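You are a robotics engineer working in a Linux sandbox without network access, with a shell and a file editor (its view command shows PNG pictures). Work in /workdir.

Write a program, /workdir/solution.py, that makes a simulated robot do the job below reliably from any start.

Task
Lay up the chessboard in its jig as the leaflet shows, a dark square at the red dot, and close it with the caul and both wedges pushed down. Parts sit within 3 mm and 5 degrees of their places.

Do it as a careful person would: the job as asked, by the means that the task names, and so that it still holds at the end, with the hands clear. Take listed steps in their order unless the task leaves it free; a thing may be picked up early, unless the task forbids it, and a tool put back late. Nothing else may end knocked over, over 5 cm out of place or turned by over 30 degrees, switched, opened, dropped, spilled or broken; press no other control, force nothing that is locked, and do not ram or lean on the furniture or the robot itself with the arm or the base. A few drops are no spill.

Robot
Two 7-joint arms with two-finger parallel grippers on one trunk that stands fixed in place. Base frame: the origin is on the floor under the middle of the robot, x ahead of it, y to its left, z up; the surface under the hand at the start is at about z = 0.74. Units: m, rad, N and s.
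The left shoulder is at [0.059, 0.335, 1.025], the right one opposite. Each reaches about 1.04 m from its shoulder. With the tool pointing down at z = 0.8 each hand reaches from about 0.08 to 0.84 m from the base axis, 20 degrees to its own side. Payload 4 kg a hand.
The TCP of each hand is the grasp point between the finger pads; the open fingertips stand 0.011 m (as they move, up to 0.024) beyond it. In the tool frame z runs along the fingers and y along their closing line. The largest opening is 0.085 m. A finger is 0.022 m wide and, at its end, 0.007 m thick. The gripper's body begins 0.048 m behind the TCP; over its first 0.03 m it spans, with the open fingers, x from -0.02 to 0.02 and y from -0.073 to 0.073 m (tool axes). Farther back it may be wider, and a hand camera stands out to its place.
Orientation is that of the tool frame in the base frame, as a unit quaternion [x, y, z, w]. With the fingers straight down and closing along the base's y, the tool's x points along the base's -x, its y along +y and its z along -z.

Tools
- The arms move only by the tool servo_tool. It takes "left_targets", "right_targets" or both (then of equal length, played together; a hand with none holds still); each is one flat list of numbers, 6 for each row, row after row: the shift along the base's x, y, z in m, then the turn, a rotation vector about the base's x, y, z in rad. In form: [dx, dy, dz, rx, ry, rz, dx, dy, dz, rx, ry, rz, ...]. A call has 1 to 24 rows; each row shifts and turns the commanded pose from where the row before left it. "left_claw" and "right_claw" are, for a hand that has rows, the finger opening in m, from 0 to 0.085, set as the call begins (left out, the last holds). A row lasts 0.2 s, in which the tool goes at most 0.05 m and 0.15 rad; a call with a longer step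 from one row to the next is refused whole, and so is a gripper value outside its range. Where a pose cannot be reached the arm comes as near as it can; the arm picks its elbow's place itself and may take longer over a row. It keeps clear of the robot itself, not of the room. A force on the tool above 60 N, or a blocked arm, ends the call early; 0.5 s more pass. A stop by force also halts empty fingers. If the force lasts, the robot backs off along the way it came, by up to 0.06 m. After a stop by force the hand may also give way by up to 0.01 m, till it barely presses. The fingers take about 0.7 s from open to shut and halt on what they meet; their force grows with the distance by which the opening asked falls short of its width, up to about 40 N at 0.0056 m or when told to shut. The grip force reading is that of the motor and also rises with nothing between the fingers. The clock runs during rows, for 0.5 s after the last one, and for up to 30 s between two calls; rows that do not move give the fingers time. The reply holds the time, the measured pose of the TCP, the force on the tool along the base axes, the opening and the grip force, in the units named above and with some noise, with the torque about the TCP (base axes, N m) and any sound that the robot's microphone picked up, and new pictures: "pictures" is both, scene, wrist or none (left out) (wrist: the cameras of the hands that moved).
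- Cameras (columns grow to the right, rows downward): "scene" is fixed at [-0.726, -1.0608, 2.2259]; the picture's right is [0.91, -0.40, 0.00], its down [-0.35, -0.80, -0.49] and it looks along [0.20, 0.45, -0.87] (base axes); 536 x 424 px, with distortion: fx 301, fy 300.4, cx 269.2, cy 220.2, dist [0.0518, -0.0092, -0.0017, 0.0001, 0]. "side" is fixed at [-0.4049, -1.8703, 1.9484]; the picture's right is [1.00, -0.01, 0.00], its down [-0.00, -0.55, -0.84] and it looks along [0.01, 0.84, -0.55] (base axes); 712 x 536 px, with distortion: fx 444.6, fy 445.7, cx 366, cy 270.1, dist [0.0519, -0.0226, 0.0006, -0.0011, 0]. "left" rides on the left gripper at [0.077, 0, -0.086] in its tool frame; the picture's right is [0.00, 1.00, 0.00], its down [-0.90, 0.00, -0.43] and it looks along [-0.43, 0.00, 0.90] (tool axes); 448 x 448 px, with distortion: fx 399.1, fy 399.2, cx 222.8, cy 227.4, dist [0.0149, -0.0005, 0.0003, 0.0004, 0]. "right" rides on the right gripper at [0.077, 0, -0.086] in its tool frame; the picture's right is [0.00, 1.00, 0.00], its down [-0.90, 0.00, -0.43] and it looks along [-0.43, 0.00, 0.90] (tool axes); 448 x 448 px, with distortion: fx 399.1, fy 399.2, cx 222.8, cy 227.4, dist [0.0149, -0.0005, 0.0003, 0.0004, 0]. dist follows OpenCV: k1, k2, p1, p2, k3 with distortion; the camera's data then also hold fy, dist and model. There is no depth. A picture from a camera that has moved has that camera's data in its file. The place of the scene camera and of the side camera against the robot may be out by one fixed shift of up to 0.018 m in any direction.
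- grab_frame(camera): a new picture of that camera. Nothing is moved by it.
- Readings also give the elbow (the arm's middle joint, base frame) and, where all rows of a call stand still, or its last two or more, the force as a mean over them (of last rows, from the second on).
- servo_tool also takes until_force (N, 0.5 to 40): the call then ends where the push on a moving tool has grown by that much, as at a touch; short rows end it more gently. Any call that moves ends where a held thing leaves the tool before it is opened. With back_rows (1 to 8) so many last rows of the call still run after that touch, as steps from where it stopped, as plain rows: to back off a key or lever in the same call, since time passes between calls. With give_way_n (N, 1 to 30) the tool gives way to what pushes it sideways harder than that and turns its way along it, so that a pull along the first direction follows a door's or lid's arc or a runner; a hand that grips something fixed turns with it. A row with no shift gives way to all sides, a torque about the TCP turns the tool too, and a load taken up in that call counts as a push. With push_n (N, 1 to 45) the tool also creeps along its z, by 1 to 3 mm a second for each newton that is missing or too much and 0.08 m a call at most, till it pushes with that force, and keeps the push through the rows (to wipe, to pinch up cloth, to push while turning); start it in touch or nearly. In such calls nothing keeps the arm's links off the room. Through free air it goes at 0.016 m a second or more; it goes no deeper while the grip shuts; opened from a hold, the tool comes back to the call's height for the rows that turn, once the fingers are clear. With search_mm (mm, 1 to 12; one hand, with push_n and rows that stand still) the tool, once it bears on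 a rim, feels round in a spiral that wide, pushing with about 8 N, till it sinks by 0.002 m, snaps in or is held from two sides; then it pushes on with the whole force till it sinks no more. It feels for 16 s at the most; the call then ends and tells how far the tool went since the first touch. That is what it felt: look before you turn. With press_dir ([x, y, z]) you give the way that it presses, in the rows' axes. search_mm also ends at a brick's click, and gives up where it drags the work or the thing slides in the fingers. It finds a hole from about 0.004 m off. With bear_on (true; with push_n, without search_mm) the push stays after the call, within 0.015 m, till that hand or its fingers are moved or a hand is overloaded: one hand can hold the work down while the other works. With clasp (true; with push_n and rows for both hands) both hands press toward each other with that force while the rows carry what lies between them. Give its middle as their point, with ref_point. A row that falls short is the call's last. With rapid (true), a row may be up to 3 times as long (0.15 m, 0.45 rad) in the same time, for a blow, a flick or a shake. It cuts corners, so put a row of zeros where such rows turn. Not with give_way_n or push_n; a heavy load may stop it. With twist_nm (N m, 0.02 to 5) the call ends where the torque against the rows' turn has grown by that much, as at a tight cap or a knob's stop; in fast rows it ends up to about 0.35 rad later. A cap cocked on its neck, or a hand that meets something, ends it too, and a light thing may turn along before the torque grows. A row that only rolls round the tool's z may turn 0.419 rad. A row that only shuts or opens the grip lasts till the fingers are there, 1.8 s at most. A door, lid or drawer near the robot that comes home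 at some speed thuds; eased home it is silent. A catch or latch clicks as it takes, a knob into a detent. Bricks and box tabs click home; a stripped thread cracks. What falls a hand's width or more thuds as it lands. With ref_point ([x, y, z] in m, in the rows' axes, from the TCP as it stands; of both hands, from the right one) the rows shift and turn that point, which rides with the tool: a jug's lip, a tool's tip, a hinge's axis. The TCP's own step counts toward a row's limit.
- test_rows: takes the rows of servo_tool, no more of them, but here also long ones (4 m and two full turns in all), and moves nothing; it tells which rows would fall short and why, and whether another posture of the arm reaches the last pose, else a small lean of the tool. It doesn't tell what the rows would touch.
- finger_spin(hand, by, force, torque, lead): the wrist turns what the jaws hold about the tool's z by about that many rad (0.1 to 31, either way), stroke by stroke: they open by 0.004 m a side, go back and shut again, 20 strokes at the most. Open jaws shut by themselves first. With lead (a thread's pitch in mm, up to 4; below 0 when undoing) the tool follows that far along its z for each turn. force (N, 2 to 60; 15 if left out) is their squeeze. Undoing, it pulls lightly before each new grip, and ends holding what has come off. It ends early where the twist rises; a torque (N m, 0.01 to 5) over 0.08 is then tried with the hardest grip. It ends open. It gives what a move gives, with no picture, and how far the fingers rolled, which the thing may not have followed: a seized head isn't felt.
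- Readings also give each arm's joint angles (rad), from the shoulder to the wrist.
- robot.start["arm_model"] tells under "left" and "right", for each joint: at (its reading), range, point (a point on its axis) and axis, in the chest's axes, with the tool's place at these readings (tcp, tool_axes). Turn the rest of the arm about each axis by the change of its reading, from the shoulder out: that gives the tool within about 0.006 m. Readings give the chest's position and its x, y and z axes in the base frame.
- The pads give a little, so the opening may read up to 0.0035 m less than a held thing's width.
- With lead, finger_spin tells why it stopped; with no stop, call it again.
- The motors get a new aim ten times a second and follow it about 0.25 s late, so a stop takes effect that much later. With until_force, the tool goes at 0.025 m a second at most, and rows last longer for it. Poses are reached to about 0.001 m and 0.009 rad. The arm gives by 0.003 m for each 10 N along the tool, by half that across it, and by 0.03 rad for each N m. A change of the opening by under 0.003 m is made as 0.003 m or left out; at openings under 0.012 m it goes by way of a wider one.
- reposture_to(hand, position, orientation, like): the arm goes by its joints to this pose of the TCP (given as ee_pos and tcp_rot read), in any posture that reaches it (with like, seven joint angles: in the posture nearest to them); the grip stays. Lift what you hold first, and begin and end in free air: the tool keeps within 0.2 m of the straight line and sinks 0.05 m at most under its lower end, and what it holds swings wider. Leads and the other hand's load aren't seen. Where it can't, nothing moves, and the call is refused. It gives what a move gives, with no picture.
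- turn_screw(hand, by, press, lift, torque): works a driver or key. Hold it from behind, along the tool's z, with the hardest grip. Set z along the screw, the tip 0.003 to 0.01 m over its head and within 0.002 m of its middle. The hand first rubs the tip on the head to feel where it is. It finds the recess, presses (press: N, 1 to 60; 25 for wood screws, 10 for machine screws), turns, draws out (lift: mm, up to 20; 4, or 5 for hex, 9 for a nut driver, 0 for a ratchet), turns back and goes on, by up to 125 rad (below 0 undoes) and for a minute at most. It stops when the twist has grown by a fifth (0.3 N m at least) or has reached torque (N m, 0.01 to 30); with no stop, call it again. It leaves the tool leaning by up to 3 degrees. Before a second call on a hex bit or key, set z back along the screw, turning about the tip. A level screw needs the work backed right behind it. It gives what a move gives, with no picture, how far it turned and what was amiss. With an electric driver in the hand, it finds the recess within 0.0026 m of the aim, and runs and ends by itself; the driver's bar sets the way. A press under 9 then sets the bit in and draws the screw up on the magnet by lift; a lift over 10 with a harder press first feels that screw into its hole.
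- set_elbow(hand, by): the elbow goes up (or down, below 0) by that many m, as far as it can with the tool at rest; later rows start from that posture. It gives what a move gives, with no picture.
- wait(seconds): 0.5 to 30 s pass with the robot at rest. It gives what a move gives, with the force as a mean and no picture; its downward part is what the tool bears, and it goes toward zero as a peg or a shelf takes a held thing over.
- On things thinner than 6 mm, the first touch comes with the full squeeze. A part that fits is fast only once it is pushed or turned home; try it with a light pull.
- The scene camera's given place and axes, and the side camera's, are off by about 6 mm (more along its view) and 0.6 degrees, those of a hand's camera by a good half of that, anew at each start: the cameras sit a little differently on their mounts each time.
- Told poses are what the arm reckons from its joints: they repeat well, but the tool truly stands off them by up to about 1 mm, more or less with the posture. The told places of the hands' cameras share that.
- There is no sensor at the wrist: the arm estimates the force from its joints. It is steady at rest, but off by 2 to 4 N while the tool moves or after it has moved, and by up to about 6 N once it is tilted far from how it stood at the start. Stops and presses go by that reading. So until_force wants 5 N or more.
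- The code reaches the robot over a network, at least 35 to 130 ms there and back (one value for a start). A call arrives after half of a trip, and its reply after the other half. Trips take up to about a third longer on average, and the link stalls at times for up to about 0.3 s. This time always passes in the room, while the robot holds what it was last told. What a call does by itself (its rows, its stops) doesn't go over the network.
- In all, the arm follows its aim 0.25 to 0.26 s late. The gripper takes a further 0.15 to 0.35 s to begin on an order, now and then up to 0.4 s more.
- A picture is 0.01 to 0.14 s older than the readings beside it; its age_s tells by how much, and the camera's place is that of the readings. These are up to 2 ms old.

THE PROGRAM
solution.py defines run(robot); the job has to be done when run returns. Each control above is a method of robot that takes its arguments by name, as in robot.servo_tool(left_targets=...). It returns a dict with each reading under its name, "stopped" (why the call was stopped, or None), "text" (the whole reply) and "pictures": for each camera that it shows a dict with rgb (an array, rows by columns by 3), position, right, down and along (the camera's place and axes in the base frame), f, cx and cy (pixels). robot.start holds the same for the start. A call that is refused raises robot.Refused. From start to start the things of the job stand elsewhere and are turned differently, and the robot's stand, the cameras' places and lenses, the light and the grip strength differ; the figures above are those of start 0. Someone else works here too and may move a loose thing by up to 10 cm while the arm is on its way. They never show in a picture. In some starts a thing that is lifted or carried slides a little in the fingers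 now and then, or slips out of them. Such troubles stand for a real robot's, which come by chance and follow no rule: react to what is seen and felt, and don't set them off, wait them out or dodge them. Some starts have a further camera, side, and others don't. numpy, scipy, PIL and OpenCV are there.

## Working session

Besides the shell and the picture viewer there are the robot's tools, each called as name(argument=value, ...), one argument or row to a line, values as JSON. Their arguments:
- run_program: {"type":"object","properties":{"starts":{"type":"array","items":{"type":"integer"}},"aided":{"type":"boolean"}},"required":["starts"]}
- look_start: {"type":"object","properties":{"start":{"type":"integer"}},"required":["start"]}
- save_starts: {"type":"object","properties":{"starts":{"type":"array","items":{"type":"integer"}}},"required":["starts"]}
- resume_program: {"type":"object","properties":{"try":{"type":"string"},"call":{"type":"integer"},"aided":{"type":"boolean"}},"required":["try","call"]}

Start 0 reads:
time_s: 0.0
left_ee_pos: [0.5114, 0.1828, 1.0132]
left_tcp_rot: [0.0, 1.0, 0.001, 0.0]
left_contact_force: [0.0, 0.0, 0.0]
left_ft_torque: [0.0, 0.0, 0.0]
left_width: 0.0853
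left_finger_force: 0.1
left_joint angles: [-0.14, 0.527, -0.749, 1.407, 0.361, 1.346, 2.52]
left_elbow: [0.265, 0.366, 1.39]
right_ee_pos: [0.5097, -0.1887, 1.0448]
right_tcp_rot: [0.001, 1.0, 0.0, 0.0]
right_contact_force: [0.0, 0.0, 0.0]
right_ft_torque: [0.0, 0.0, 0.0]
right_width: 0.0853
right_finger_force: 0.0
right_joint angles: [-0.187, 0.518, -0.827, 1.34, 0.377, 1.442, 2.52]
right_elbow: [0.2591, -0.3749, 1.3932]
chest position: [-0.0001, -0.0001, 1.0248]
chest axes: [[1.0, -0.0002, 0.0], [0.0002, 1.0, 0.0], [0.0, 0.0, 1.0]]
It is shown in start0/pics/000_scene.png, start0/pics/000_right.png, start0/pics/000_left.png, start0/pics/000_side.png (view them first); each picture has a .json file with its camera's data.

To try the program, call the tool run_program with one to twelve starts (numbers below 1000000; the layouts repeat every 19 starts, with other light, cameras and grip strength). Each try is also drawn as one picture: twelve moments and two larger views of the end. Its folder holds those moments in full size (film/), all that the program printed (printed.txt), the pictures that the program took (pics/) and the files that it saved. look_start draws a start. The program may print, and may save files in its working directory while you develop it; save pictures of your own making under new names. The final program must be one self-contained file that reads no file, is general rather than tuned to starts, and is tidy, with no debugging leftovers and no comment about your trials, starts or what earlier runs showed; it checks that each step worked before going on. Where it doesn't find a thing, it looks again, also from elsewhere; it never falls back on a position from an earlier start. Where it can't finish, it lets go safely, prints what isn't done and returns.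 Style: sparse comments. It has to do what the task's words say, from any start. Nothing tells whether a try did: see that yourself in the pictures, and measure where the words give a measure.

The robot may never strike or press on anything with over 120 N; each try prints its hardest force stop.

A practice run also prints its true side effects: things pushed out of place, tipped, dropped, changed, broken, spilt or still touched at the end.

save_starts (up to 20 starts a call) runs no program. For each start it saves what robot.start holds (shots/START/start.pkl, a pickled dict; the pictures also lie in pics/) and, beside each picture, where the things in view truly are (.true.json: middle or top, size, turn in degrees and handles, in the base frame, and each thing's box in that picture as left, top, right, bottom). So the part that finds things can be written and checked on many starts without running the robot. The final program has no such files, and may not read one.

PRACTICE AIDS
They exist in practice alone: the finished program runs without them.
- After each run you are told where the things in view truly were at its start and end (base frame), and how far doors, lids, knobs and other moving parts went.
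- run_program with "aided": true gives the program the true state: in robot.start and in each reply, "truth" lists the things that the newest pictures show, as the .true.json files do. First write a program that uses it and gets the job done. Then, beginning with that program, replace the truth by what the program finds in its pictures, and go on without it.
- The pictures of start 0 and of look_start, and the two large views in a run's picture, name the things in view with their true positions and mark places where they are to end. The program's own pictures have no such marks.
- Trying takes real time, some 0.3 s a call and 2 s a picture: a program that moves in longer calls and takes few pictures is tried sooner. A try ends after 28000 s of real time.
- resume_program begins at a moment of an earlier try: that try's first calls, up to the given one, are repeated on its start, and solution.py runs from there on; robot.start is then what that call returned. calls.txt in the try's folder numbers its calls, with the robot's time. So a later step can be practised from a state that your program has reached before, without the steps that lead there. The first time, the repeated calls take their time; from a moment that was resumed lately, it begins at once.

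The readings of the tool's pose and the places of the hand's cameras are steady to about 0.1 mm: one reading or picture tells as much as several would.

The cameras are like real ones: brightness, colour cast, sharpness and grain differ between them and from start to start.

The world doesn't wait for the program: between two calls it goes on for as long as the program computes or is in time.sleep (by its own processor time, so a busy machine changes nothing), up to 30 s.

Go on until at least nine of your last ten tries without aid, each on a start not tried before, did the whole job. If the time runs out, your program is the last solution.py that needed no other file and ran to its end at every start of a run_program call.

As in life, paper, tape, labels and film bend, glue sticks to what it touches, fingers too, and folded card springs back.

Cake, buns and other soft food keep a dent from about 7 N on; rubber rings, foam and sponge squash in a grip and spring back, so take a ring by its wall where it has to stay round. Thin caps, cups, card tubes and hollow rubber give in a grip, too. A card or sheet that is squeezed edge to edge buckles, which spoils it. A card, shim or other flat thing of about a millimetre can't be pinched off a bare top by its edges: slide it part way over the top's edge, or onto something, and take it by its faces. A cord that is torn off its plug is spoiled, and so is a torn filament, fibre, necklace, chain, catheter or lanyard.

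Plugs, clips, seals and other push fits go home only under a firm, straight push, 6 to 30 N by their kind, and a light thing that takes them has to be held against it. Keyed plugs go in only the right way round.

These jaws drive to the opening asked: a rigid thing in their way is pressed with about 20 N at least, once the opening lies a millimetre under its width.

```bash
cd /workdir; ls -laR . | head -60; for f in start0/pics/*.json; do echo $f; cat $f; echo; done; nproc; free -g; python -V; pip list 2>/dev/null
```

```text
.:
total 16
drwxr-xr-x  4 agent agent 4096 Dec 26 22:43 .
drwxr-xr-x 22 root  root  4096 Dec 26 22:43 ..
drwxr-xr-x  2 agent agent 4096 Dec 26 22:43 pics
drwxr-xr-x  3 agent agent 4096 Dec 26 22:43 start0

./pics:
total 8
drwxr-xr-x 2 agent agent 4096 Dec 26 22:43 .
drwxr-xr-x 4 agent agent 4096 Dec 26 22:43 ..

./start0:
total 12
drwxr-xr-x 3 agent agent 4096 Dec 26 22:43 .
drwxr-xr-x 4 agent agent 4096 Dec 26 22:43 ..
drwxr-xr-x 2 agent agent 4096 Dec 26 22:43 pics

./start0/pics:
total 1480
drwxr-xr-x 2 agent agent   4096 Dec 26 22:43 .
drwxr-xr-x 3 agent agent   4096 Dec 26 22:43 ..
-rw-r--r-- 1 agent agent    272 Jan  1  1970 000_left.json
-rw-r--r-- 1 agent agent 303137 Jan  1  1970 000_left.png
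-rw-r--r-- 1 agent agent    276 Jan  1  1970 000_right.json
-rw-r--r-- 1 agent agent 258875 Jan  1  1970 000_right.png
-rw-r--r-- 1 agent agent    277 Jan  1  1970 000_scene.json
-rw-r--r-- 1 agent agent 357103 Jan  1  1970 000_scene.png
-rw-r--r-- 1 agent agent    274 Jan  1  1970 000_side.json
-rw-r--r-- 1 agent agent 560082 Jan  1  1970 000_side.png
start0/pics/000_left.json
{"position": [0.4344, 0.1816, 1.0994], "right": [0.0003, 1.0, 0.0012], "down": [0.9024, -0.0008, 0.4307], "along": [0.4307, 0.001, -0.9024], "f": 399.1, "cx": 222.8, "cy": 227.4, "fy": 399.2, "dist": [0.0149, -0.0005, 0.0003, 0.0004, 0], "model": "radial", "age_s": 0.028}
start0/pics/000_right.json
{"position": [0.4326, -0.1897, 1.1305], "right": [0.0011, 1.0, -0.0003], "down": [0.9027, -0.0008, 0.4303], "along": [0.4303, -0.0007, -0.9027], "f": 399.1, "cx": 222.8, "cy": 227.4, "fy": 399.2, "dist": [0.0149, -0.0005, 0.0003, 0.0004, 0], "model": "radial", "age_s": 0.052}
start0/pics/000_scene.json
{"position": [-0.726, -1.0608, 2.2259], "right": [0.9148, -0.404, 0.0], "down": [-0.3527, -0.7987, -0.4874], "along": [0.1969, 0.4459, -0.8732], "f": 301.0, "cx": 269.2, "cy": 220.2, "fy": 300.4, "dist": [0.0518, -0.0092, -0.0017, 0.0001, 0], "model": "radial", "age_s": 0.095}
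start0/pics/000_side.json
{"position": [-0.4049, -1.8703, 1.9484], "right": [1.0, -0.0084, 0.0], "down": [-0.0046, -0.547, -0.8371], "along": [0.0071, 0.8371, -0.547], "f": 444.6, "cx": 366.0, "cy": 270.1, "fy": 445.7, "dist": [0.0519, -0.0226, 0.0006, -0.0011, 0], "model": "radial", "age_s": 0.045}
2
               total        used        free      shared  buff/cache   available
Mem:               3           0           3           0           0           3
Swap:              0           0           0
Python 3.13.15
```

View /workdir/start0/pics/000_scene.png

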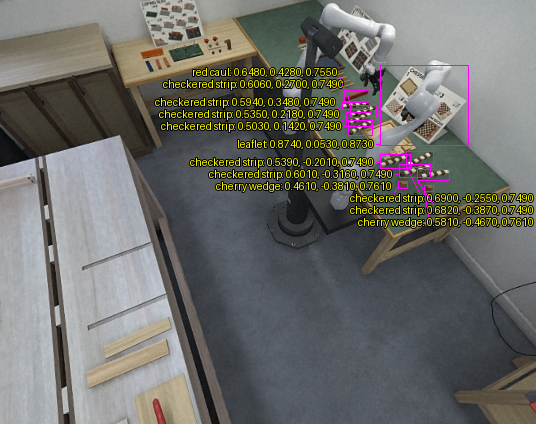

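View /workdir/start0/pics/000_right.png

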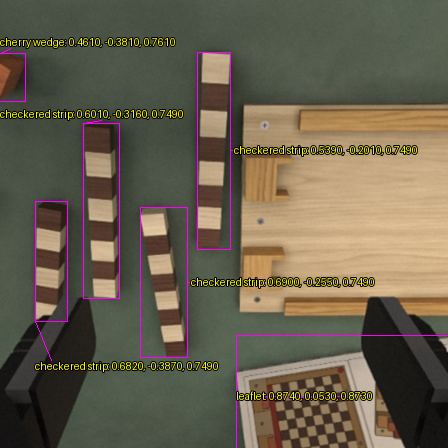

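View /workdir/start0/pics/000_left.png

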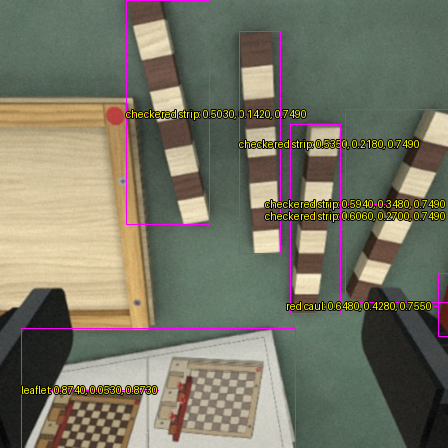

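View /workdir/start0/pics/000_side.png

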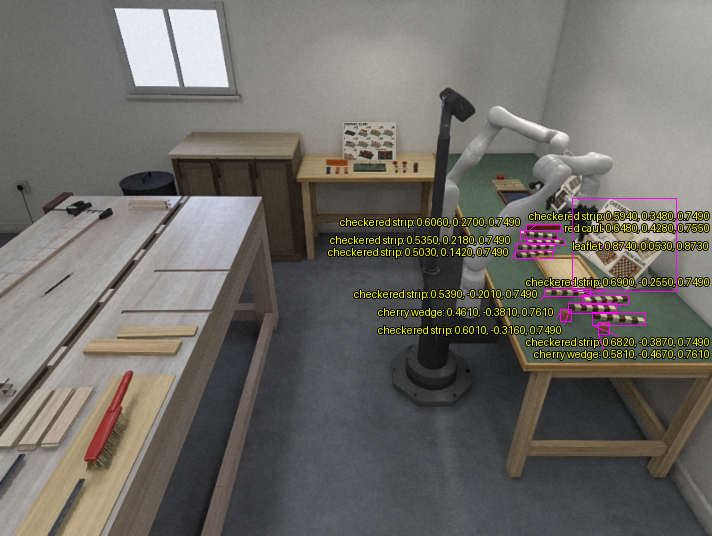

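save_starts(
  starts=[0,1,2,3,4,5,6,7,8,9,10,11,12,13,14,15,16,17,18],
)

```text
shots/0: start.pkl, pics/000_scene.true.json, pics/000_right.true.json, pics/000_left.true.json, pics/000_side.true.json
shots/1: start.pkl, pics/000_scene.true.json, pics/000_right.true.json, pics/000_left.true.json, pics/000_side.true.json
shots/2: start.pkl, pics/000_scene.true.json, pics/000_right.true.json, pics/000_left.true.json, pics/000_side.true.json
shots/3: start.pkl, pics/000_scene.true.json, pics/000_right.true.json, pics/000_left.true.json, pics/000_side.true.json
shots/4: start.pkl, pics/000_scene.true.json, pics/000_right.true.json, pics/000_left.true.json, pics/000_side.true.json
shots/5: start.pkl, pics/000_scene.true.json, pics/000_right.true.json, pics/000_left.true.json, pics/000_side.true.json
shots/6: start.pkl, pics/000_scene.true.json, pics/000_right.true.json, pics/000_left.true.json, pics/000_side.true.json
shots/7: start.pkl, pics/000_scene.true.json, pics/000_right.true.json, pics/000_left.true.json, pics/000_side.true.json
shots/8: start.pkl, pics/000_scene.true.json, pics/000_right.true.json, pics/000_left.true.json, pics/000_side.true.json
shots/9: start.pkl, pics/000_scene.true.json, pics/000_right.true.json, pics/000_left.true.json, pics/000_side.true.json
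shots/10: start.pkl, pics/000_scene.true.json, pics/000_right.true.json, pics/000_left.true.json, pics/000_side.true.json
shots/11: start.pkl, pics/000_scene.true.json, pics/000_right.true.json, pics/000_left.true.json, pics/000_side.true.json
shots/12: start.pkl, pics/000_scene.true.json, pics/000_right.true.json, pics/000_left.true.json, pics/000_side.true.json
shots/13: start.pkl, pics/000_scene.true.json, pics/000_right.true.json, pics/000_left.true.json, pics/000_side.true.json
shots/14: start.pkl, pics/000_scene.true.json, pics/000_right.true.json, pics/000_left.true.json, pics/000_side.true.json
shots/15: start.pkl, pics/000_scene.true.json, pics/000_right.true.json, pics/000_left.true.json, pics/000_side.true.json
shots/16: start.pkl, pics/000_scene.true.json, pics/000_right.true.json, pics/000_left.true.json, pics/000_side.true.json
shots/17: start.pkl, pics/000_scene.true.json, pics/000_right.true.json, pics/000_left.true.json, pics/000_side.true.json
shots/18: start.pkl, pics/000_scene.true.json, pics/000_right.true.json, pics/000_left.true.json, pics/000_side.true.json
```

```bash
cd /workdir; ls -R shots/0; cat shots/0/pics/*.true.json; python -c "
import pickle
s=pickle.load(open('shots/0/start.pkl','rb'))
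for k,v in s.items():
    if k=='pictures':
        for c,p in v.items(): print(c,{a:(b if a!='rgb' else b.shape) for a,b in p.items()})
    else: print(k,':',v)
"
```

```text
shots/0:
pics
start.pkl

shots/0/pics:
000_left.json
000_left.png
000_left.true.json
000_right.json
000_right.png
000_right.true.json
000_scene.json
000_scene.png
000_scene.true.json
000_side.json
000_side.png
000_side.true.json
{"time_s": 0.0, "things": [{"name": "checkered strip", "centre": [0.503, 0.142, 0.749], "size": [0.024, 0.192, 0.018], "yaw": -80.0, "tilt": 0, "foot_top_z": [0.74, 0.758], "box": [126, 0, 209, 224]}, {"name": "checkered strip", "centre": [0.535, 0.218, 0.749], "size": [0.024, 0.192, 0.018], "yaw": -85.0, "tilt": 0, "foot_top_z": [0.74, 0.758], "box": [239, 31, 280, 253]}, {"name": "checkered strip", "centre": [0.606, 0.27, 0.749], "size": [0.024, 0.192, 0.018], "yaw": 90.0, "tilt": 0, "foot_top_z": [0.74, 0.758], "box": [290, 124, 340, 313]}, {"name": "checkered strip", "centre": [0.594, 0.348, 0.749], "size": [0.024, 0.192, 0.018], "yaw": 77.0, "tilt": 0, "foot_top_z": [0.74, 0.758], "box": [345, 109, 451, 302]}, {"name": "checkered strip", "centre": [0.539, -0.201, 0.749], "size": [0.024, 0.192, 0.018], "yaw": 87.0, "tilt": 0, "foot_top_z": [0.74, 0.758]}, {"name": "checkered strip", "centre": [0.69, -0.255, 0.749], "size": [0.024, 0.192, 0.018], "yaw": 95.0, "tilt": 0, "foot_top_z": [0.74, 0.758]}, {"name": "checkered strip", "centre": [0.601, -0.316, 0.749], "size": [0.024, 0.192, 0.018], "yaw": -95.0, "tilt": 0, "foot_top_z": [0.74, 0.758]}, {"name": "checkered strip", "centre": [0.682, -0.387, 0.749], "size": [0.024, 0.192, 0.018], "yaw": -102.0, "tilt": 0, "foot_top_z": [0.74, 0.758]}, {"name": "red caul", "centre": [0.648, 0.428, 0.755], "size": [0.016, 0.192, 0.03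], "yaw": -89.0, "tilt": 0, "foot_top_z": [0.74, 0.77], "box": [438, 273, 451, 336]}, {"name": "cherry wedge", "centre": [0.461, -0.381, 0.761], "size": [0.021, 0.03, 0.042], "yaw": 56.0, "tilt": 0, "foot_top_z": [0.74, 0.782]}, {"name": "cherry wedge", "centre": [0.581, -0.467, 0.761], "size": [0.021, 0.03, 0.042], "yaw": -117.0, "tilt": 0, "foot_top_z": [0.74, 0.782]}, {"name": "leaflet", "centre": [0.874, 0.053, 0.873], "size": [0.42, 0.193, 0.265], "yaw": -78.0, "tilt": 0, "foot_top_z": [0.74, 1.005], "box": [21, 328, 295, 456]}]}{"time_s": 0.0, "things": [{"name": "checkered strip", "centre": [0.503, 0.142, 0.749], "size": [0.024, 0.192, 0.018], "yaw": -80.0, "tilt": 0, "foot_top_z": [0.74, 0.758]}, {"name": "checkered strip", "centre": [0.535, 0.218, 0.749], "size": [0.024, 0.192, 0.018], "yaw": -85.0, "tilt": 0, "foot_top_z": [0.74, 0.758]}, {"name": "checkered strip", "centre": [0.606, 0.27, 0.749], "size": [0.024, 0.192, 0.018], "yaw": 90.0, "tilt": 0, "foot_top_z": [0.74, 0.758]}, {"name": "checkered strip", "centre": [0.594, 0.348, 0.749], "size": [0.024, 0.192, 0.018], "yaw": 77.0, "tilt": 0, "foot_top_z": [0.74, 0.758]}, {"name": "checkered strip", "centre": [0.539, -0.201, 0.749], "size": [0.024, 0.192, 0.018], "yaw": 87.0, "tilt": 0, "foot_top_z": [0.74, 0.758], "box": [197, 52, 230, 249]}, {"name": "checkered strip", "centre": [0.69, -0.255, 0.749], "size": [0.024, 0.192, 0.018], "yaw": 95.0, "tilt": 0, "foot_top_z": [0.74, 0.758], "box": [140, 207, 187, 357]}, {"name": "checkered strip", "centre": [0.601, -0.316, 0.749], "size": [0.024, 0.192, 0.018], "yaw": -95.0, "tilt": 0, "foot_top_z": [0.74, 0.758], "box": [83, 123, 119, 298]}, {"name": "checkered strip", "centre": [0.682, -0.387, 0.749], "size": [0.024, 0.192, 0.018], "yaw": -102.0, "tilt": 0, "foot_top_z":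 [0.74, 0.758], "box": [35, 201, 67, 321]}, {"name": "red caul", "centre": [0.648, 0.428, 0.755], "size": [0.016, 0.192, 0.03], "yaw": -89.0, "tilt": 0, "foot_top_z": [0.74, 0.77]}, {"name": "cherry wedge", "centre": [0.461, -0.381, 0.761], "size": [0.021, 0.03, 0.042], "yaw": 56.0, "tilt": 0, "foot_top_z": [0.74, 0.782], "box": [-5, 53, 25, 101]}, {"name": "cherry wedge", "centre": [0.581, -0.467, 0.761], "size": [0.021, 0.03, 0.042], "yaw": -117.0, "tilt": 0, "foot_top_z": [0.74, 0.782]}, {"name": "leaflet", "centre": [0.874, 0.053, 0.873], "size": [0.42, 0.193, 0.265], "yaw": -78.0, "tilt": 0, "foot_top_z": [0.74, 1.005], "box": [236, 335, 452, 456]}]}{"time_s": 0.0, "things": [{"name": "checkered strip", "centre": [0.503, 0.142, 0.749], "size": [0.024, 0.192, 0.018], "yaw": -80.0, "tilt": 0, "foot_top_z": [0.74, 0.758], "box": [348, 120, 372, 135]}, {"name": "checkered strip", "centre": [0.535, 0.218, 0.749], "size": [0.024, 0.192, 0.018], "yaw": -85.0, "tilt": 0, "foot_top_z": [0.74, 0.758], "box": [346, 112, 371, 126]}, {"name": "checkered strip", "centre": [0.606, 0.27, 0.749], "size": [0.024, 0.192, 0.018], "yaw": 90.0, "tilt": 0, "foot_top_z": [0.74, 0.758], "box": [350, 105, 376, 117]}, {"name": "checkered strip", "centre": [0.594, 0.348, 0.749], "size": [0.024, 0.192, 0.018], "yaw": 77.0, "tilt": 0, "foot_top_z": [0.74, 0.758], "box": [342, 101, 369, 109]}, {"name": "checkered strip", "centre": [0.539, -0.201, 0.749], "size": [0.024, 0.192, 0.018], "yaw": 87.0, "tilt": 0, "foot_top_z": [0.74, 0.758], "box": [380, 154, 410, 168]}, {"name": "checkered strip", "centre": [0.69, -0.255, 0.749], "size": [0.024, 0.192, 0.018], "yaw": 95.0, "tilt": 0, "foot_top_z": [0.74, 0.758], "box": [406, 151, 433, 167]}, {"name": "checkered strip", "centre": [0.601, -0.316, 0.749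], "size": [0.024, 0.192, 0.018], "yaw": -95.0, "tilt": 0, "foot_top_z": [0.74, 0.758], "box": [399, 164, 430, 177]}, {"name": "checkered strip", "centre": [0.682, -0.387, 0.749], "size": [0.024, 0.192, 0.018], "yaw": -102.0, "tilt": 0, "foot_top_z": [0.74, 0.758], "box": [417, 169, 449, 180]}, {"name": "red caul", "centre": [0.648, 0.428, 0.755], "size": [0.016, 0.192, 0.03], "yaw": -89.0, "tilt": 0, "foot_top_z": [0.74, 0.77], "box": [344, 90, 369, 102]}, {"name": "cherry wedge", "centre": [0.461, -0.381, 0.761], "size": [0.021, 0.03, 0.042], "yaw": 56.0, "tilt": 0, "foot_top_z": [0.74, 0.782], "box": [398, 181, 407, 188]}, {"name": "cherry wedge", "centre": [0.581, -0.467, 0.761], "size": [0.021, 0.03, 0.042], "yaw": -117.0, "tilt": 0, "foot_top_z": [0.74, 0.782], "box": [424, 185, 433, 191]}, {"name": "leaflet", "centre": [0.874, 0.053, 0.873], "size": [0.42, 0.193, 0.265], "yaw": -78.0, "tilt": 0, "foot_top_z": [0.74, 1.005], "box": [380, 65, 468, 145]}]}{"time_s": 0.0, "things": [{"name": "checkered strip", "centre": [0.503, 0.142, 0.749], "size": [0.024, 0.192, 0.018], "yaw": -80.0, "tilt": 0, "foot_top_z": [0.74, 0.758], "box": [515, 250, 553, 258]}, {"name": "checkered strip", "centre": [0.535, 0.218, 0.749], "size": [0.024, 0.192, 0.018], "yaw": -85.0, "tilt": 0, "foot_top_z": [0.74, 0.758], "box": [517, 243, 554, 250]}, {"name": "checkered strip", "centre": [0.606, 0.27, 0.749], "size": [0.024, 0.192, 0.018], "yaw": 90.0, "tilt": 0, "foot_top_z": [0.74, 0.758], "box": [527, 239, 564, 244]}, {"name": "checkered strip", "centre": [0.594, 0.348, 0.749], "size": [0.024, 0.192, 0.018], "yaw": 77.0, "tilt": 0, "foot_top_z": [0.74, 0.758], "box": [520, 230, 557, 239]}, {"name": "checkered strip", "centre": [0.539, -0.201, 0.749], "size": [0.024, 0.192, 0.018], "yaw":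 87.0, "tilt": 0, "foot_top_z": [0.74, 0.758], "box": [544, 289, 590, 296]}, {"name": "checkered strip", "centre": [0.69, -0.255, 0.749], "size": [0.024, 0.192, 0.018], "yaw": 95.0, "tilt": 0, "foot_top_z": [0.74, 0.758], "box": [582, 295, 628, 304]}, {"name": "checkered strip", "centre": [0.601, -0.316, 0.749], "size": [0.024, 0.192, 0.018], "yaw": -95.0, "tilt": 0, "foot_top_z": [0.74, 0.758], "box": [568, 303, 616, 313]}, {"name": "checkered strip", "centre": [0.682, -0.387, 0.749], "size": [0.024, 0.192, 0.018], "yaw": -102.0, "tilt": 0, "foot_top_z": [0.74, 0.758], "box": [592, 312, 645, 325]}, {"name": "red caul", "centre": [0.648, 0.428, 0.755], "size": [0.016, 0.192, 0.03], "yaw": -89.0, "tilt": 0, "foot_top_z": [0.74, 0.77], "box": [526, 224, 561, 230]}, {"name": "cherry wedge", "centre": [0.461, -0.381, 0.761], "size": [0.021, 0.03, 0.042], "yaw": 56.0, "tilt": 0, "foot_top_z": [0.74, 0.782], "box": [560, 309, 571, 321]}, {"name": "cherry wedge", "centre": [0.581, -0.467, 0.761], "size": [0.021, 0.03, 0.042], "yaw": -117.0, "tilt": 0, "foot_top_z": [0.74, 0.782], "box": [598, 322, 609, 334]}, {"name": "leaflet", "centre": [0.874, 0.053, 0.873], "size": [0.42, 0.193, 0.265], "yaw": -78.0, "tilt": 0, "foot_top_z": [0.74, 1.005], "box": [572, 198, 676, 291]}]}stopped : None
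text : time_s: 0.0
left_ee_pos: [0.5114, 0.1828, 1.0132]
left_tcp_rot: [0.0, 1.0, 0.001, 0.0]
left_contact_force: [0.0, 0.0, 0.0]
left_ft_torque: [0.0, 0.0, 0.0]
left_width: 0.0853
left_finger_force: 0.1
left_joint angles: [-0.14, 0.527, -0.749, 1.407, 0.361, 1.346, 2.52]
left_elbow: [0.265, 0.366, 1.39]
right_ee_pos: [0.5097, -0.1887, 1.0448]
right_tcp_rot: [0.001, 1.0, 0.0, 0.0]
right_contact_force: [0.0, 0.0, 0.0]
right_ft_torque: [0.0, 0.0, 0.0]
right_width: 0.0853
right_finger_force: 0.0
right_joint angles: [-0.187, 0.518, -0.827, 1.34, 0.377, 1.442, 2.52]
right_elbow: [0.2591, -0.3749, 1.3932]
chest position: [-0.0001, -0.0001, 1.0248]
chest axes: [[1.0, -0.0002, 0.0], [0.0002, 1.0, 0.0], [0.0, 0.0, 1.0]]
time_s : 0.0
left_ee_pos : [0.5114, 0.1828, 1.0132]
left_tcp_rot : [0.0, 1.0, 0.001, 0.0]
left_contact_force : [0.0, 0.0, 0.0]
left_ft_torque : [0.0, 0.0, 0.0]
left_width : 0.0853
left_finger_force : 0.1
left_joint angles : [-0.14, 0.527, -0.749, 1.407, 0.361, 1.346, 2.52]
left_elbow : [0.265, 0.366, 1.39]
right_ee_pos : [0.5097, -0.1887, 1.0448]
right_tcp_rot : [0.001, 1.0, 0.0, 0.0]
right_contact_force : [0.0, 0.0, 0.0]
right_ft_torque : [0.0, 0.0, 0.0]
right_width : 0.0853
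right_finger_force : 0.0
right_joint angles : [-0.187, 0.518, -0.827, 1.34, 0.377, 1.442, 2.52]
right_elbow : [0.2591, -0.3749, 1.3932]
chest position : [-0.0001, -0.0001, 1.0248]
chest axes : [[1.0, -0.0002, 0.0], [0.0002, 1.0, 0.0], [0.0, 0.0, 1.0]]
scene {'position': array([-0.726 , -1.0608,  2.2259]), 'right': array([ 0.9148, -0.404 ,  0.    ]), 'down': array([-0.3527, -0.7987, -0.4874]), 'along': array([ 0.1969,  0.4459, -0.8732]), 'f': 301.0, 'cx': 269.2, 'cy': 220.2, 'fy': 300.4, 'dist': array([ 0.0518, -0.0092, -0.0017,  0.0001,  0.    ]), 'model': 'radial', 'age_s': 0.095, 'rgb': (424, 536, 3)}
right {'position': array([ 0.4326, -0.1897,  1.1305]), 'right': array([ 1.1e-03,  1.0e+00, -3.0e-04]), 'down': array([ 9.027e-01, -8.000e-04,  4.303e-01]), 'along': array([ 4.303e-01, -7.000e-04, -9.027e-01]), 'f': 399.1, 'cx': 222.8, 'cy': 227.4, 'fy': 399.2, 'dist': array([ 0.0149, -0.0005,  0.0003,  0.0004,  0.    ]), 'model': 'radial', 'age_s': 0.052, 'rgb': (448, 448, 3)}
left {'position': array([0.4344, 0.1816, 1.0994]), 'right': array([3.0e-04, 1.0e+00, 1.2e-03]), 'down': array([ 9.024e-01, -8.000e-04,  4.307e-01]), 'along': array([ 0.4307,  0.001 , -0.9024]), 'f': 399.1, 'cx': 222.8, 'cy': 227.4, 'fy': 399.2, 'dist': array([ 0.0149, -0.0005,  0.0003,  0.0004,  0.    ]), 'model': 'radial', 'age_s': 0.028, 'rgb': (448, 448, 3)}
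side {'position': array([-0.4049, -1.8703,  1.9484]), 'right': array([ 1.    , -0.0084,  0.    ]), 'down': array([-0.0046, -0.547 , -0.8371]), 'along': array([ 0.0071,  0.8371, -0.547 ]), 'f': 444.6, 'cx': 366.0, 'cy': 270.1, 'fy': 445.7, 'dist': array([ 0.0519, -0.0226,  0.0006, -0.0011,  0.    ]), 'model': 'radial', 'age_s': 0.045, 'rgb': (536, 712, 3)}
arm_model : {'left': {'at': [-0.1398, 0.52796, -0.74944, 1.40691, 0.36128, 1.34635, 2.52043], 'range': [[-3.05433, 3.05433], [-2.19911, 2.19911], [-3.05433, 3.05433], [0.03491, 2.53073], [-3.05433, 3.05433], [-2.04204, 2.04204], [-3.05433, 3.05433]], 'point': [[0.06, 0.33, -0.1284], [0.0593, 0.3353, 0.0], [0.1633, 0.3564, 0.1817], [0.2652, 0.366, 0.3657], [0.4274, 0.2427, 0.3214], [0.5113, 0.1825, 0.2978], [0.5113, 0.1826, 0.1303]], 'axis': [[0.0, 0.0, -1.0], [-0.1394, 0.9902, 0.0], [0.4988, 0.0702, 0.8639], [0.4807, 0.807, -0.3432], [0.7929, -0.5671, -0.2229], [0.582, 0.8132, 0.0015], [0.0006, 0.0014, -1.0]], 'slides': [False, False, False, False, False, False, False], 'tcp': [0.5114, 0.1828, -0.0117], 'tool_axes': [[-1.0, 0.0001, -0.0006], [0.0001, 1.0, 0.0014], [0.0006, 0.0014, -1.0]]}, 'right': {'at': [-0.1864, 0.51836, -0.82676, 1.34094, 0.37682, 1.44164, 2.52008], 'range': [[-3.05433, 3.05433], [-2.19911, 2.19911], [-3.05433, 3.05433], [0.03491, 2.53073], [-3.05433, 3.05433], [-2.04204, 2.04204], [-3.05433, 3.05433]], 'point': [[0.06, -0.33, -0.1284], [0.059, -0.3353, 0.0], [0.1603, -0.3609, 0.1827], [0.2595, -0.3752, 0.3678], [0.4244, -0.25, 0.3433], [0.5097, -0.1887, 0.3296], [0.5097, -0.1886, 0.1622]], 'axis': [[0.0, 0.0, 1.0], [0.1853, 0.9827, 0.0], [-0.4869, 0.0918, -0.8686], [-0.5024, 0.784, 0.3645], [-0.8066, -0.5768, 0.1288], [-0.5817, 0.8134, -0.0004], [-0.0001, 0.0004, 1.0]], 'slides': [False, False, False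, False, False, False, False], 'tcp': [0.5097, -0.1887, 0.0201], 'tool_axes': [[-1.0, 0.0007, -0.0001], [0.0007, 1.0, -0.0004], [0.0001, -0.0004, -1.0]]}}
```

```bash
cd /workdir; mkdir -p dev view; cat > dev/mont.py <<'E'
import pickle, numpy as np, cv2, json
from PIL import Image
for g in range(4):
    rows=[]
    ims=[]
    for s in range(g*5, min(19,g*5+5)):
        d=pickle.load(open(f'shots/{s}/start.pkl','rb'))
        p=d['pictures']
        im=np.hstack([p['right']['rgb'],p['left']['rgb']]).copy()
        cv2.putText(im,str(s),(5,25),0,0.9,(255,255,0),2)
        ims.append(im)
    while len(ims)<6: ims.append(np.zeros_like(ims[0]))
    Image.fromarray(np.vstack([np.hstack(ims[i:i+2]) for i in (0,2,4)])).save(f'view/m{g}.png')
for s in range(19):
    d=pickle.load(open(f'shots/{s}/start.pkl','rb'))
    t=json.load(open(f'shots/{s}/pics/000_scene.true.json'))
    print(s, d['left_ee_pos'], d['right_ee_pos'], list(d['pictures']), d['pictures']['left']['f'], d['pictures']['left']['rgb'].shape, d['chest position'])
    for th in t['things']:
        print('    ',th['name'][:9],th['centre'],th['yaw'], th['size'] if th['name']!='checkered strip' else '')
E
python dev/mont.py
```

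```text
0 [0.5114, 0.1828, 1.0132] [0.5097, -0.1887, 1.0448] ['scene', 'right', 'left', 'side'] 399.1 (448, 448, 3) [-0.0001, -0.0001, 1.0248]
     checkered [0.503, 0.142, 0.749] -80.0 
     checkered [0.535, 0.218, 0.749] -85.0 
     checkered [0.606, 0.27, 0.749] 90.0 
     checkered [0.594, 0.348, 0.749] 77.0 
     checkered [0.539, -0.201, 0.749] 87.0 
     checkered [0.69, -0.255, 0.749] 95.0 
     checkered [0.601, -0.316, 0.749] -95.0 
     checkered [0.682, -0.387, 0.749] -102.0 
     red caul [0.648, 0.428, 0.755] -89.0 [0.016, 0.192, 0.03]
     cherry we [0.461, -0.381, 0.761] 56.0 [0.021, 0.03, 0.042]
     cherry we [0.581, -0.467, 0.761] -117.0 [0.021, 0.03, 0.042]
     leaflet [0.874, 0.053, 0.873] -78.0 [0.42, 0.193, 0.265]
1 [0.4381, 0.1399, 1.053] [0.4762, -0.2619, 1.0362] ['scene', 'right', 'left', 'side'] 399.1 (448, 448, 3) [-0.0001, 0.0002, 1.0248]
     checkered [0.572, 0.094, 0.749] 78.0 
     checkered [0.786, 0.148, 0.749] -84.0 
     checkered [0.588, 0.257, 0.749] 69.0 
     checkered [0.718, 0.405, 0.749] 96.0 
     checkered [0.651, -0.29, 0.749] 92.0 
     checkered [0.435, -0.179, 0.749] -173.0 
     checkered [0.619, -0.376, 0.749] -95.0 
     checkered [0.54, -0.447, 0.749] -95.0 
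     red caul [0.426, 0.217, 0.755] 168.0 [0.016, 0.192, 0.03]
     cherry we [0.521, -0.534, 0.761] -60.0 [0.021, 0.03, 0.042]
     cherry we [0.844, -0.467, 0.761] -69.0 [0.021, 0.03, 0.042]
2 [0.5112, 0.1841, 1.0165] [0.4818, -0.2518, 1.0654] ['scene', 'right', 'left', 'side'] 399.1 (448, 448, 3) [0.0, 0.0001, 1.0248]
     checkered [0.618, 0.167, 0.749] -92.0 
     checkered [0.635, 0.214, 0.749] -90.0 
     checkered [0.652, 0.265, 0.749] 90.0 
     checkered [0.665, 0.351, 0.749] -62.0 
     checkered [0.603, -0.228, 0.749] 88.0 
     checkered [0.403, -0.08, 0.749] -11.0 
     checkered [0.457, -0.484, 0.749] 95.0 
     checkered [0.515, -0.42, 0.749] 90.0 
     red caul [0.46, 0.412, 0.755] 109.0 [0.016, 0.192, 0.03]
     cherry we [0.432, -0.217, 0.761] 165.0 [0.021, 0.03, 0.042]
     cherry we [0.678, -0.316, 0.761] -52.0 [0.021, 0.03, 0.042]
3 [0.5009, 0.2111, 1.0158] [0.4891, -0.2377, 1.0534] ['scene', 'right', 'left', 'side'] 399.1 (448, 448, 3) [0.0002, -0.0002, 1.0249]
     checkered [0.644, 0.151, 0.749] -96.0 
     checkered [0.632, 0.211, 0.749] -84.0 
     checkered [0.623, 0.269, 0.749] 85.0 
     checkered [0.538, 0.347, 0.749] -93.0 
     checkered [0.572, -0.222, 0.749] 94.0 
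     checkered [0.445, 0.015, 0.749] 179.0 
     checkered [0.608, -0.321, 0.749] -101.0 
     checkered [0.63, -0.435, 0.749] -78.0 
     red caul [0.572, 0.423, 0.755] -111.0 [0.016, 0.192, 0.03]
     cherry we [0.487, -0.428, 0.761] -101.0 [0.021, 0.03, 0.042]
     cherry we [0.753, -0.542, 0.761] -24.0 [0.021, 0.03, 0.042]
     pointed o [0.545, 0.549, 0.749] 1.0 [0.078, 0.008, 0.018]
4 [0.4447, 0.1171, 1.0347] [0.4707, -0.2718, 1.0243] ['scene', 'right', 'left', 'side'] 399.1 (448, 448, 3) [-0.0001, 0.0001, 1.0246]
     checkered [0.496, -0.085, 0.749] -164.0 
     checkered [0.649, 0.12, 0.749] -71.0 
     checkered [0.576, 0.196, 0.749] 93.0 
     checkered [0.754, 0.416, 0.749] 79.0 
     checkered [0.64, -0.276, 0.749] -91.0 
     checkered [0.64, -0.335, 0.749] 90.0 
     checkered [0.659, -0.383, 0.749] -91.0 
     checkered [0.802, -0.524, 0.749] -148.0 
     red caul [0.492, 0.296, 0.755] 96.0 [0.016, 0.192, 0.03]
     cherry we [0.512, -0.392, 0.761] 115.0 [0.021, 0.03, 0.042]
     cherry we [0.628, -0.477, 0.761] 139.0 [0.021, 0.03, 0.042]
5 [0.4908, 0.2332, 1.034] [0.5016, -0.2084, 1.04] ['scene', 'right', 'left', 'side'] 399.1 (448, 448, 3) [-0.0001, -0.0, 1.0248]
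     checkered [0.623, 0.248, 0.749] -90.0 
     checkered [0.458, 0.51, 0.749] -91.0 
     checkered [0.486, 0.359, 0.749] -87.0 
     checkered [0.749, 0.332, 0.749] -112.0 
     checkered [0.541, -0.129, 0.749] 88.0 
     checkered [0.568, -0.186, 0.749] 98.0 
     checkered [0.644, -0.245, 0.749] 89.0 
     checkered [0.583, -0.316, 0.749] -88.0 
     red caul [0.713, 0.479, 0.755] -95.0 [0.016, 0.192, 0.03]
     cherry we [0.403, -0.209, 0.761] 5.0 [0.021, 0.03, 0.042]
     cherry we [0.537, -0.402, 0.761] 84.0 [0.021, 0.03, 0.042]
6 [0.516, 0.1714, 0.9884] [0.4914, -0.2326, 1.0283] ['scene', 'right', 'left', 'side'] 399.1 (448, 448, 3) [0.0, 0.0001, 1.0247]
     checkered [0.694, 0.158, 0.749] -85.0 
     checkered [0.605, 0.217, 0.749] -88.0 
     checkered [0.642, 0.273, 0.749] 85.0 
     checkered [0.776, 0.351, 0.749] -96.0 
     checkered [0.487, -0.218, 0.749] -169.0 
     checkered [0.764, -0.262, 0.749] -79.0 
     checkered [0.598, -0.329, 0.749] -13.0 
     checkered [0.879, -0.384, 0.749] -111.0 
     red caul [0.732, 0.444, 0.755] 73.0 [0.016, 0.192, 0.03]
     cherry we [0.39, -0.441, 0.761] 117.0 [0.021, 0.03, 0.042]
     cherry we [0.678, -0.352, 0.761] -164.0 [0.021, 0.03, 0.042]
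     leaflet [0.924, 0.058, 0.873] -95.0 [0.42, 0.193, 0.265]
7 [0.4521, 0.0824, 1.0828] [0.4293, -0.3333, 1.0691] ['scene', 'right', 'left', 'side'] 399.1 (448, 448, 3) [-0.0001, -0.0001, 1.0245]
     checkered [0.668, 0.105, 0.749] 91.0 
     checkered [0.63, 0.153, 0.749] -93.0 
     checkered [0.685, 0.236, 0.749] 92.0 
     checkered [0.75, 0.415, 0.749] -94.0 
     checkered [0.512, -0.291, 0.749] 82.0 
     checkered [0.76, -0.378, 0.749] -94.0 
     checkered [0.571, -0.595, 0.749] -81.0 
     checkered [0.66, -0.492, 0.749] -79.0 
     red caul [0.377, 0.244, 0.755] -95.0 [0.016, 0.192, 0.03]
     cherry we [0.512, -0.393, 0.761] -75.0 [0.021, 0.03, 0.042]
     cherry we [0.678, -0.315, 0.761] 97.0 [0.021, 0.03, 0.042]
8 [0.5209, 0.1547, 1.0027] [0.4978, -0.2186, 1.0392] ['scene', 'right', 'left', 'side'] 399.1 (448, 448, 3) [0.0001, 0.0001, 1.0247]
     checkered [0.566, 0.156, 0.749] 80.0 
     checkered [0.602, 0.213, 0.749] -90.0 
     checkered [0.677, 0.258, 0.749] 92.0 
     checkered [0.598, 0.339, 0.749] -96.0 
     checkered [0.643, -0.205, 0.749] -74.0 
     checkered [0.709, -0.275, 0.749] -91.0 
     checkered [0.474, -0.325, 0.749] -116.0 
     checkered [0.676, -0.524, 0.749] -83.0 
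     red caul [0.697, 0.454, 0.755] 53.0 [0.016, 0.192, 0.03]
     cherry we [0.463, -0.414, 0.761] -94.0 [0.021, 0.03, 0.042]
     cherry we [0.668, -0.376, 0.761] -147.0 [0.021, 0.03, 0.042]
     leaflet [0.865, -0.005, 0.873] -92.0 [0.42, 0.193, 0.265]
9 [0.4386, 0.1385, 1.0828] [0.4877, -0.3264, 1.0768] ['scene', 'right', 'left', 'side'] 399.1 (448, 448, 3) [0.0, -0.0, 1.0248]
     checkered [0.632, 0.095, 0.749] -86.0 
     checkered [0.631, 0.152, 0.749] 96.0 
     checkered [0.608, 0.221, 0.749] 80.0 
     checkered [0.647, 0.314, 0.749] -88.0 
     checkered [0.7, -0.281, 0.749] 91.0 
     checkered [0.617, -0.332, 0.749] 94.0 
     checkered [0.45, -0.436, 0.749] 63.0 
     checkered [0.874, -0.46, 0.749] 21.0 
     red caul [0.72, 0.39, 0.755] 82.0 [0.016, 0.192, 0.03]
     cherry we [0.545, -0.598, 0.761] 1.0 [0.021, 0.03, 0.042]
     cherry we [0.663, -0.541, 0.761] 79.0 [0.021, 0.03, 0.042]
10 [0.441, 0.128, 1.0491] [0.4735, -0.2676, 1.0327] ['scene', 'right', 'left', 'side'] 399.1 (448, 448, 3) [-0.0001, -0.0, 1.0247]
     checkered [0.559, 0.103, 0.749] -81.0 
     checkered [0.616, 0.166, 0.749] -93.0 
     checkered [0.59, 0.217, 0.749] 89.0 
     checkered [0.651, 0.322, 0.749] -109.0 
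     checkered [0.609, -0.274, 0.749] 86.0 
     checkered [0.582, -0.33, 0.749] 95.0 
     checkered [0.582, -0.393, 0.749] -93.0 
     checkered [0.601, -0.438, 0.749] -90.0 
     red caul [0.478, 0.399, 0.755] 85.0 [0.016, 0.192, 0.03]
     cherry we [0.563, -0.536, 0.761] 164.0 [0.021, 0.03, 0.042]
     cherry we [0.673, -0.485, 0.761] -152.0 [0.021, 0.03, 0.042]
11 [0.5159, 0.1694, 0.9917] [0.5231, -0.3465, 1.0197] ['scene', 'right', 'left', 'side'] 399.1 (448, 448, 3) [0.0, -0.0, 1.0248]
     checkered [0.685, 0.109, 0.749] 83.0 
     checkered [0.596, 0.173, 0.749] -88.0 
     checkered [0.612, 0.262, 0.749] 74.0 
     checkered [0.389, 0.007, 0.749] -149.0 
     checkered [0.577, -0.253, 0.749] 86.0 
     checkered [0.592, -0.307, 0.749] -95.0 
     checkered [0.605, -0.366, 0.749] 86.0 
     checkered [0.663, -0.522, 0.749] -171.0 
     red caul [0.422, 0.346, 0.755] -178.0 [0.016, 0.192, 0.03]
     cherry we [0.382, -0.507, 0.761] -94.0 [0.021, 0.03, 0.042]
     cherry we [0.571, -0.567, 0.761] -23.0 [0.021, 0.03, 0.042]
     pointed o [0.545, 0.499, 0.749] 1.0 [0.078, 0.008, 0.018]
     pointed o [0.66, 0.499, 0.749] 3.0 [0.078, 0.008, 0.018]
     leaflet [0.878, -0.171, 0.873] -84.0 [0.42, 0.193, 0.265]
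     pointed o [0.545, 0.546, 0.749] 5.0 [0.078, 0.008, 0.018]
12 [0.376, 0.0172, 1.0525] [0.488, -0.3931, 1.0519] ['scene', 'right', 'left', 'side'] 399.1 (448, 448, 3) [0.0001, -0.0, 1.0248]
     checkered [0.546, 0.064, 0.749] -89.0 
     checkered [0.571, 0.112, 0.749] -89.0 
     checkered [0.579, 0.158, 0.749] 90.0 
     checkered [0.559, 0.233, 0.749] -88.0 
     checkered [0.521, -0.336, 0.749] -88.0 
     checkered [0.753, -0.407, 0.749] -93.0 
     checkered [0.484, -0.623, 0.749] -78.0 
     checkered [0.585, -0.473, 0.749] -93.0 
     red caul [0.526, 0.294, 0.755] 81.0 [0.016, 0.192, 0.03]
     cherry we [0.542, -0.416, 0.761] -67.0 [0.021, 0.03, 0.042]
     cherry we [0.578, -0.528, 0.761] 29.0 [0.021, 0.03, 0.042]
13 [0.5316, 0.247, 0.9958] [0.5058, -0.1976, 0.9996] ['scene', 'right', 'left', 'side'] 399.1 (448, 448, 3) [0.0, 0.0001, 1.0248]
     checkered [0.616, 0.168, 0.749] -95.0 
     checkered [0.574, 0.226, 0.749] 89.0 
     checkered [0.656, 0.27, 0.749] 90.0 
     checkered [0.729, 0.347, 0.749] 87.0 
     checkered [0.495, -0.034, 0.749] -7.0 
     checkered [0.605, -0.215, 0.749] 93.0 
     checkered [0.48, -0.307, 0.749] 74.0 
     checkered [0.603, -0.536, 0.749] 146.0 
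     red caul [0.657, 0.452, 0.755] 69.0 [0.016, 0.192, 0.03]
     cherry we [0.505, -0.415, 0.761] -77.0 [0.021, 0.03, 0.042]
     cherry we [0.696, -0.312, 0.761] -177.0 [0.021, 0.03, 0.042]
     pointed o [0.595, 0.549, 0.749] 1.0 [0.078, 0.008, 0.018]
     pointed o [0.71, 0.549, 0.749] 3.0 [0.078, 0.008, 0.018]
     pointed o [0.595, 0.596, 0.749] 5.0 [0.078, 0.008, 0.018]
     leaflet [0.909, 0.075, 0.873] -79.0 [0.42, 0.193, 0.265]
14 [0.4977, 0.3017, 1.0184] [0.5152, -0.1741, 1.0029] ['scene', 'right', 'left', 'side'] 399.1 (448, 448, 3) [0.0002, -0.0001, 1.0249]
     checkered [0.607, 0.267, 0.749] -83.0 
     checkered [0.423, 0.168, 0.749] -25.0 
     checkered [0.624, 0.365, 0.749] -96.0 
     checkered [0.612, 0.428, 0.749] -85.0 
     checkered [0.399, -0.16, 0.749] 147.0 
     checkered [0.575, -0.157, 0.749] -99.0 
     checkered [0.686, -0.437, 0.749] -119.0 
     checkered [0.711, -0.246, 0.749] -85.0 
     red caul [0.59, 0.522, 0.755] -122.0 [0.016, 0.192, 0.03]
     cherry we [0.464, -0.284, 0.761] 28.0 [0.021, 0.03, 0.042]
     cherry we [0.715, -0.328, 0.761] -123.0 [0.021, 0.03, 0.042]
     pointed o [0.545, 0.649, 0.749] 1.0 [0.078, 0.008, 0.018]
15 [0.4937, 0.2281, 1.0489] [0.4674, -0.2769, 1.0461] ['scene', 'right', 'left', 'side'] 399.1 (448, 448, 3) [0.0, -0.0, 1.0248]
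     checkered [0.648, 0.243, 0.749] -103.0 
     checkered [0.662, 0.305, 0.749] 91.0 
     checkered [0.497, 0.2, 0.749] 11.0 
     checkered [0.606, 0.489, 0.749] 82.0 
     checkered [0.696, -0.256, 0.749] -91.0 
     checkered [0.481, -0.179, 0.749] -153.0 
     checkered [0.708, -0.421, 0.749] 5.0 
     checkered [0.495, -0.48, 0.749] -30.0 
     red caul [0.719, 0.398, 0.755] 106.0 [0.016, 0.192, 0.03]
     cherry we [0.533, -0.315, 0.761] 135.0 [0.021, 0.03, 0.042]
     cherry we [0.618, -0.351, 0.761] 61.0 [0.021, 0.03, 0.042]
16 [0.4294, 0.1627, 1.0838] [0.5359, -0.318, 0.9953] ['scene', 'right', 'left', 'side'] 399.1 (448, 448, 3) [0.0, 0.0002, 1.0249]
     checkered [0.493, 0.156, 0.749] -89.0 
     checkered [0.546, 0.208, 0.749] -91.0 
     checkered [0.664, 0.258, 0.749] 94.0 
     checkered [0.57, 0.33, 0.749] -88.0 
     checkered [0.545, -0.228, 0.749] 92.0 
     checkered [0.595, -0.275, 0.749] 90.0 
     checkered [0.646, -0.337, 0.749] -93.0 
     checkered [0.619, -0.406, 0.749] 84.0 
     red caul [0.613, 0.375, 0.755] 91.0 [0.016, 0.192, 0.03]
     cherry we [0.482, -0.468, 0.761] -143.0 [0.021, 0.03, 0.042]
     cherry we [0.75, -0.486, 0.761] -74.0 [0.021, 0.03, 0.042]
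17 [0.4367, 0.1416, 1.0603] [0.4207, -0.1857, 1.0768] ['scene', 'right', 'left', 'side'] 399.1 (448, 448, 3) [-0.0001, 0.0001, 1.025]
     checkered [0.456, 0.163, 0.749] -60.0 
     checkered [0.435, -0.131, 0.749] -165.0 
     checkered [0.662, 0.263, 0.749] -99.0 
     checkered [0.519, 0.346, 0.749] -101.0 
     checkered [0.583, -0.203, 0.749] 91.0 
     checkered [0.6, -0.268, 0.749] 87.0 
     checkered [0.495, -0.473, 0.749] 100.0 
     checkered [0.579, -0.377, 0.749] -84.0 
     red caul [0.615, 0.453, 0.755] -121.0 [0.016, 0.192, 0.03]
     cherry we [0.65, -0.321, 0.761] 125.0 [0.021, 0.03, 0.042]
     cherry we [0.736, -0.467, 0.761] -38.0 [0.021, 0.03, 0.042]
18 [0.4242, 0.1774, 1.0886] [0.5166, -0.1689, 0.9965] ['scene', 'right', 'left', 'side'] 399.1 (448, 448, 3) [-0.0001, 0.0001, 1.0249]
     checkered [0.495, 0.24, 0.749] -73.0 
     checkered [0.776, 0.255, 0.749] -89.0 
     checkered [0.5, 0.436, 0.749] -84.0 
     checkered [0.582, 0.315, 0.749] -93.0 
     checkered [0.336, -0.359, 0.749] 27.0 
     checkered [0.455, -0.152, 0.749] 61.0 
     checkered [0.598, -0.25, 0.749] -98.0 
     checkered [0.571, -0.324, 0.749] 77.0 
     red caul [0.667, 0.506, 0.755] -101.0 [0.016, 0.192, 0.03]
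     cherry we [0.568, -0.412, 0.761] 95.0 [0.021, 0.03, 0.042]
     cherry we [0.756, -0.342, 0.761] 59.0 [0.021, 0.03, 0.042]
     leaflet [0.868, -0.028, 0.873] -100.0 [0.42, 0.193, 0.265]
```

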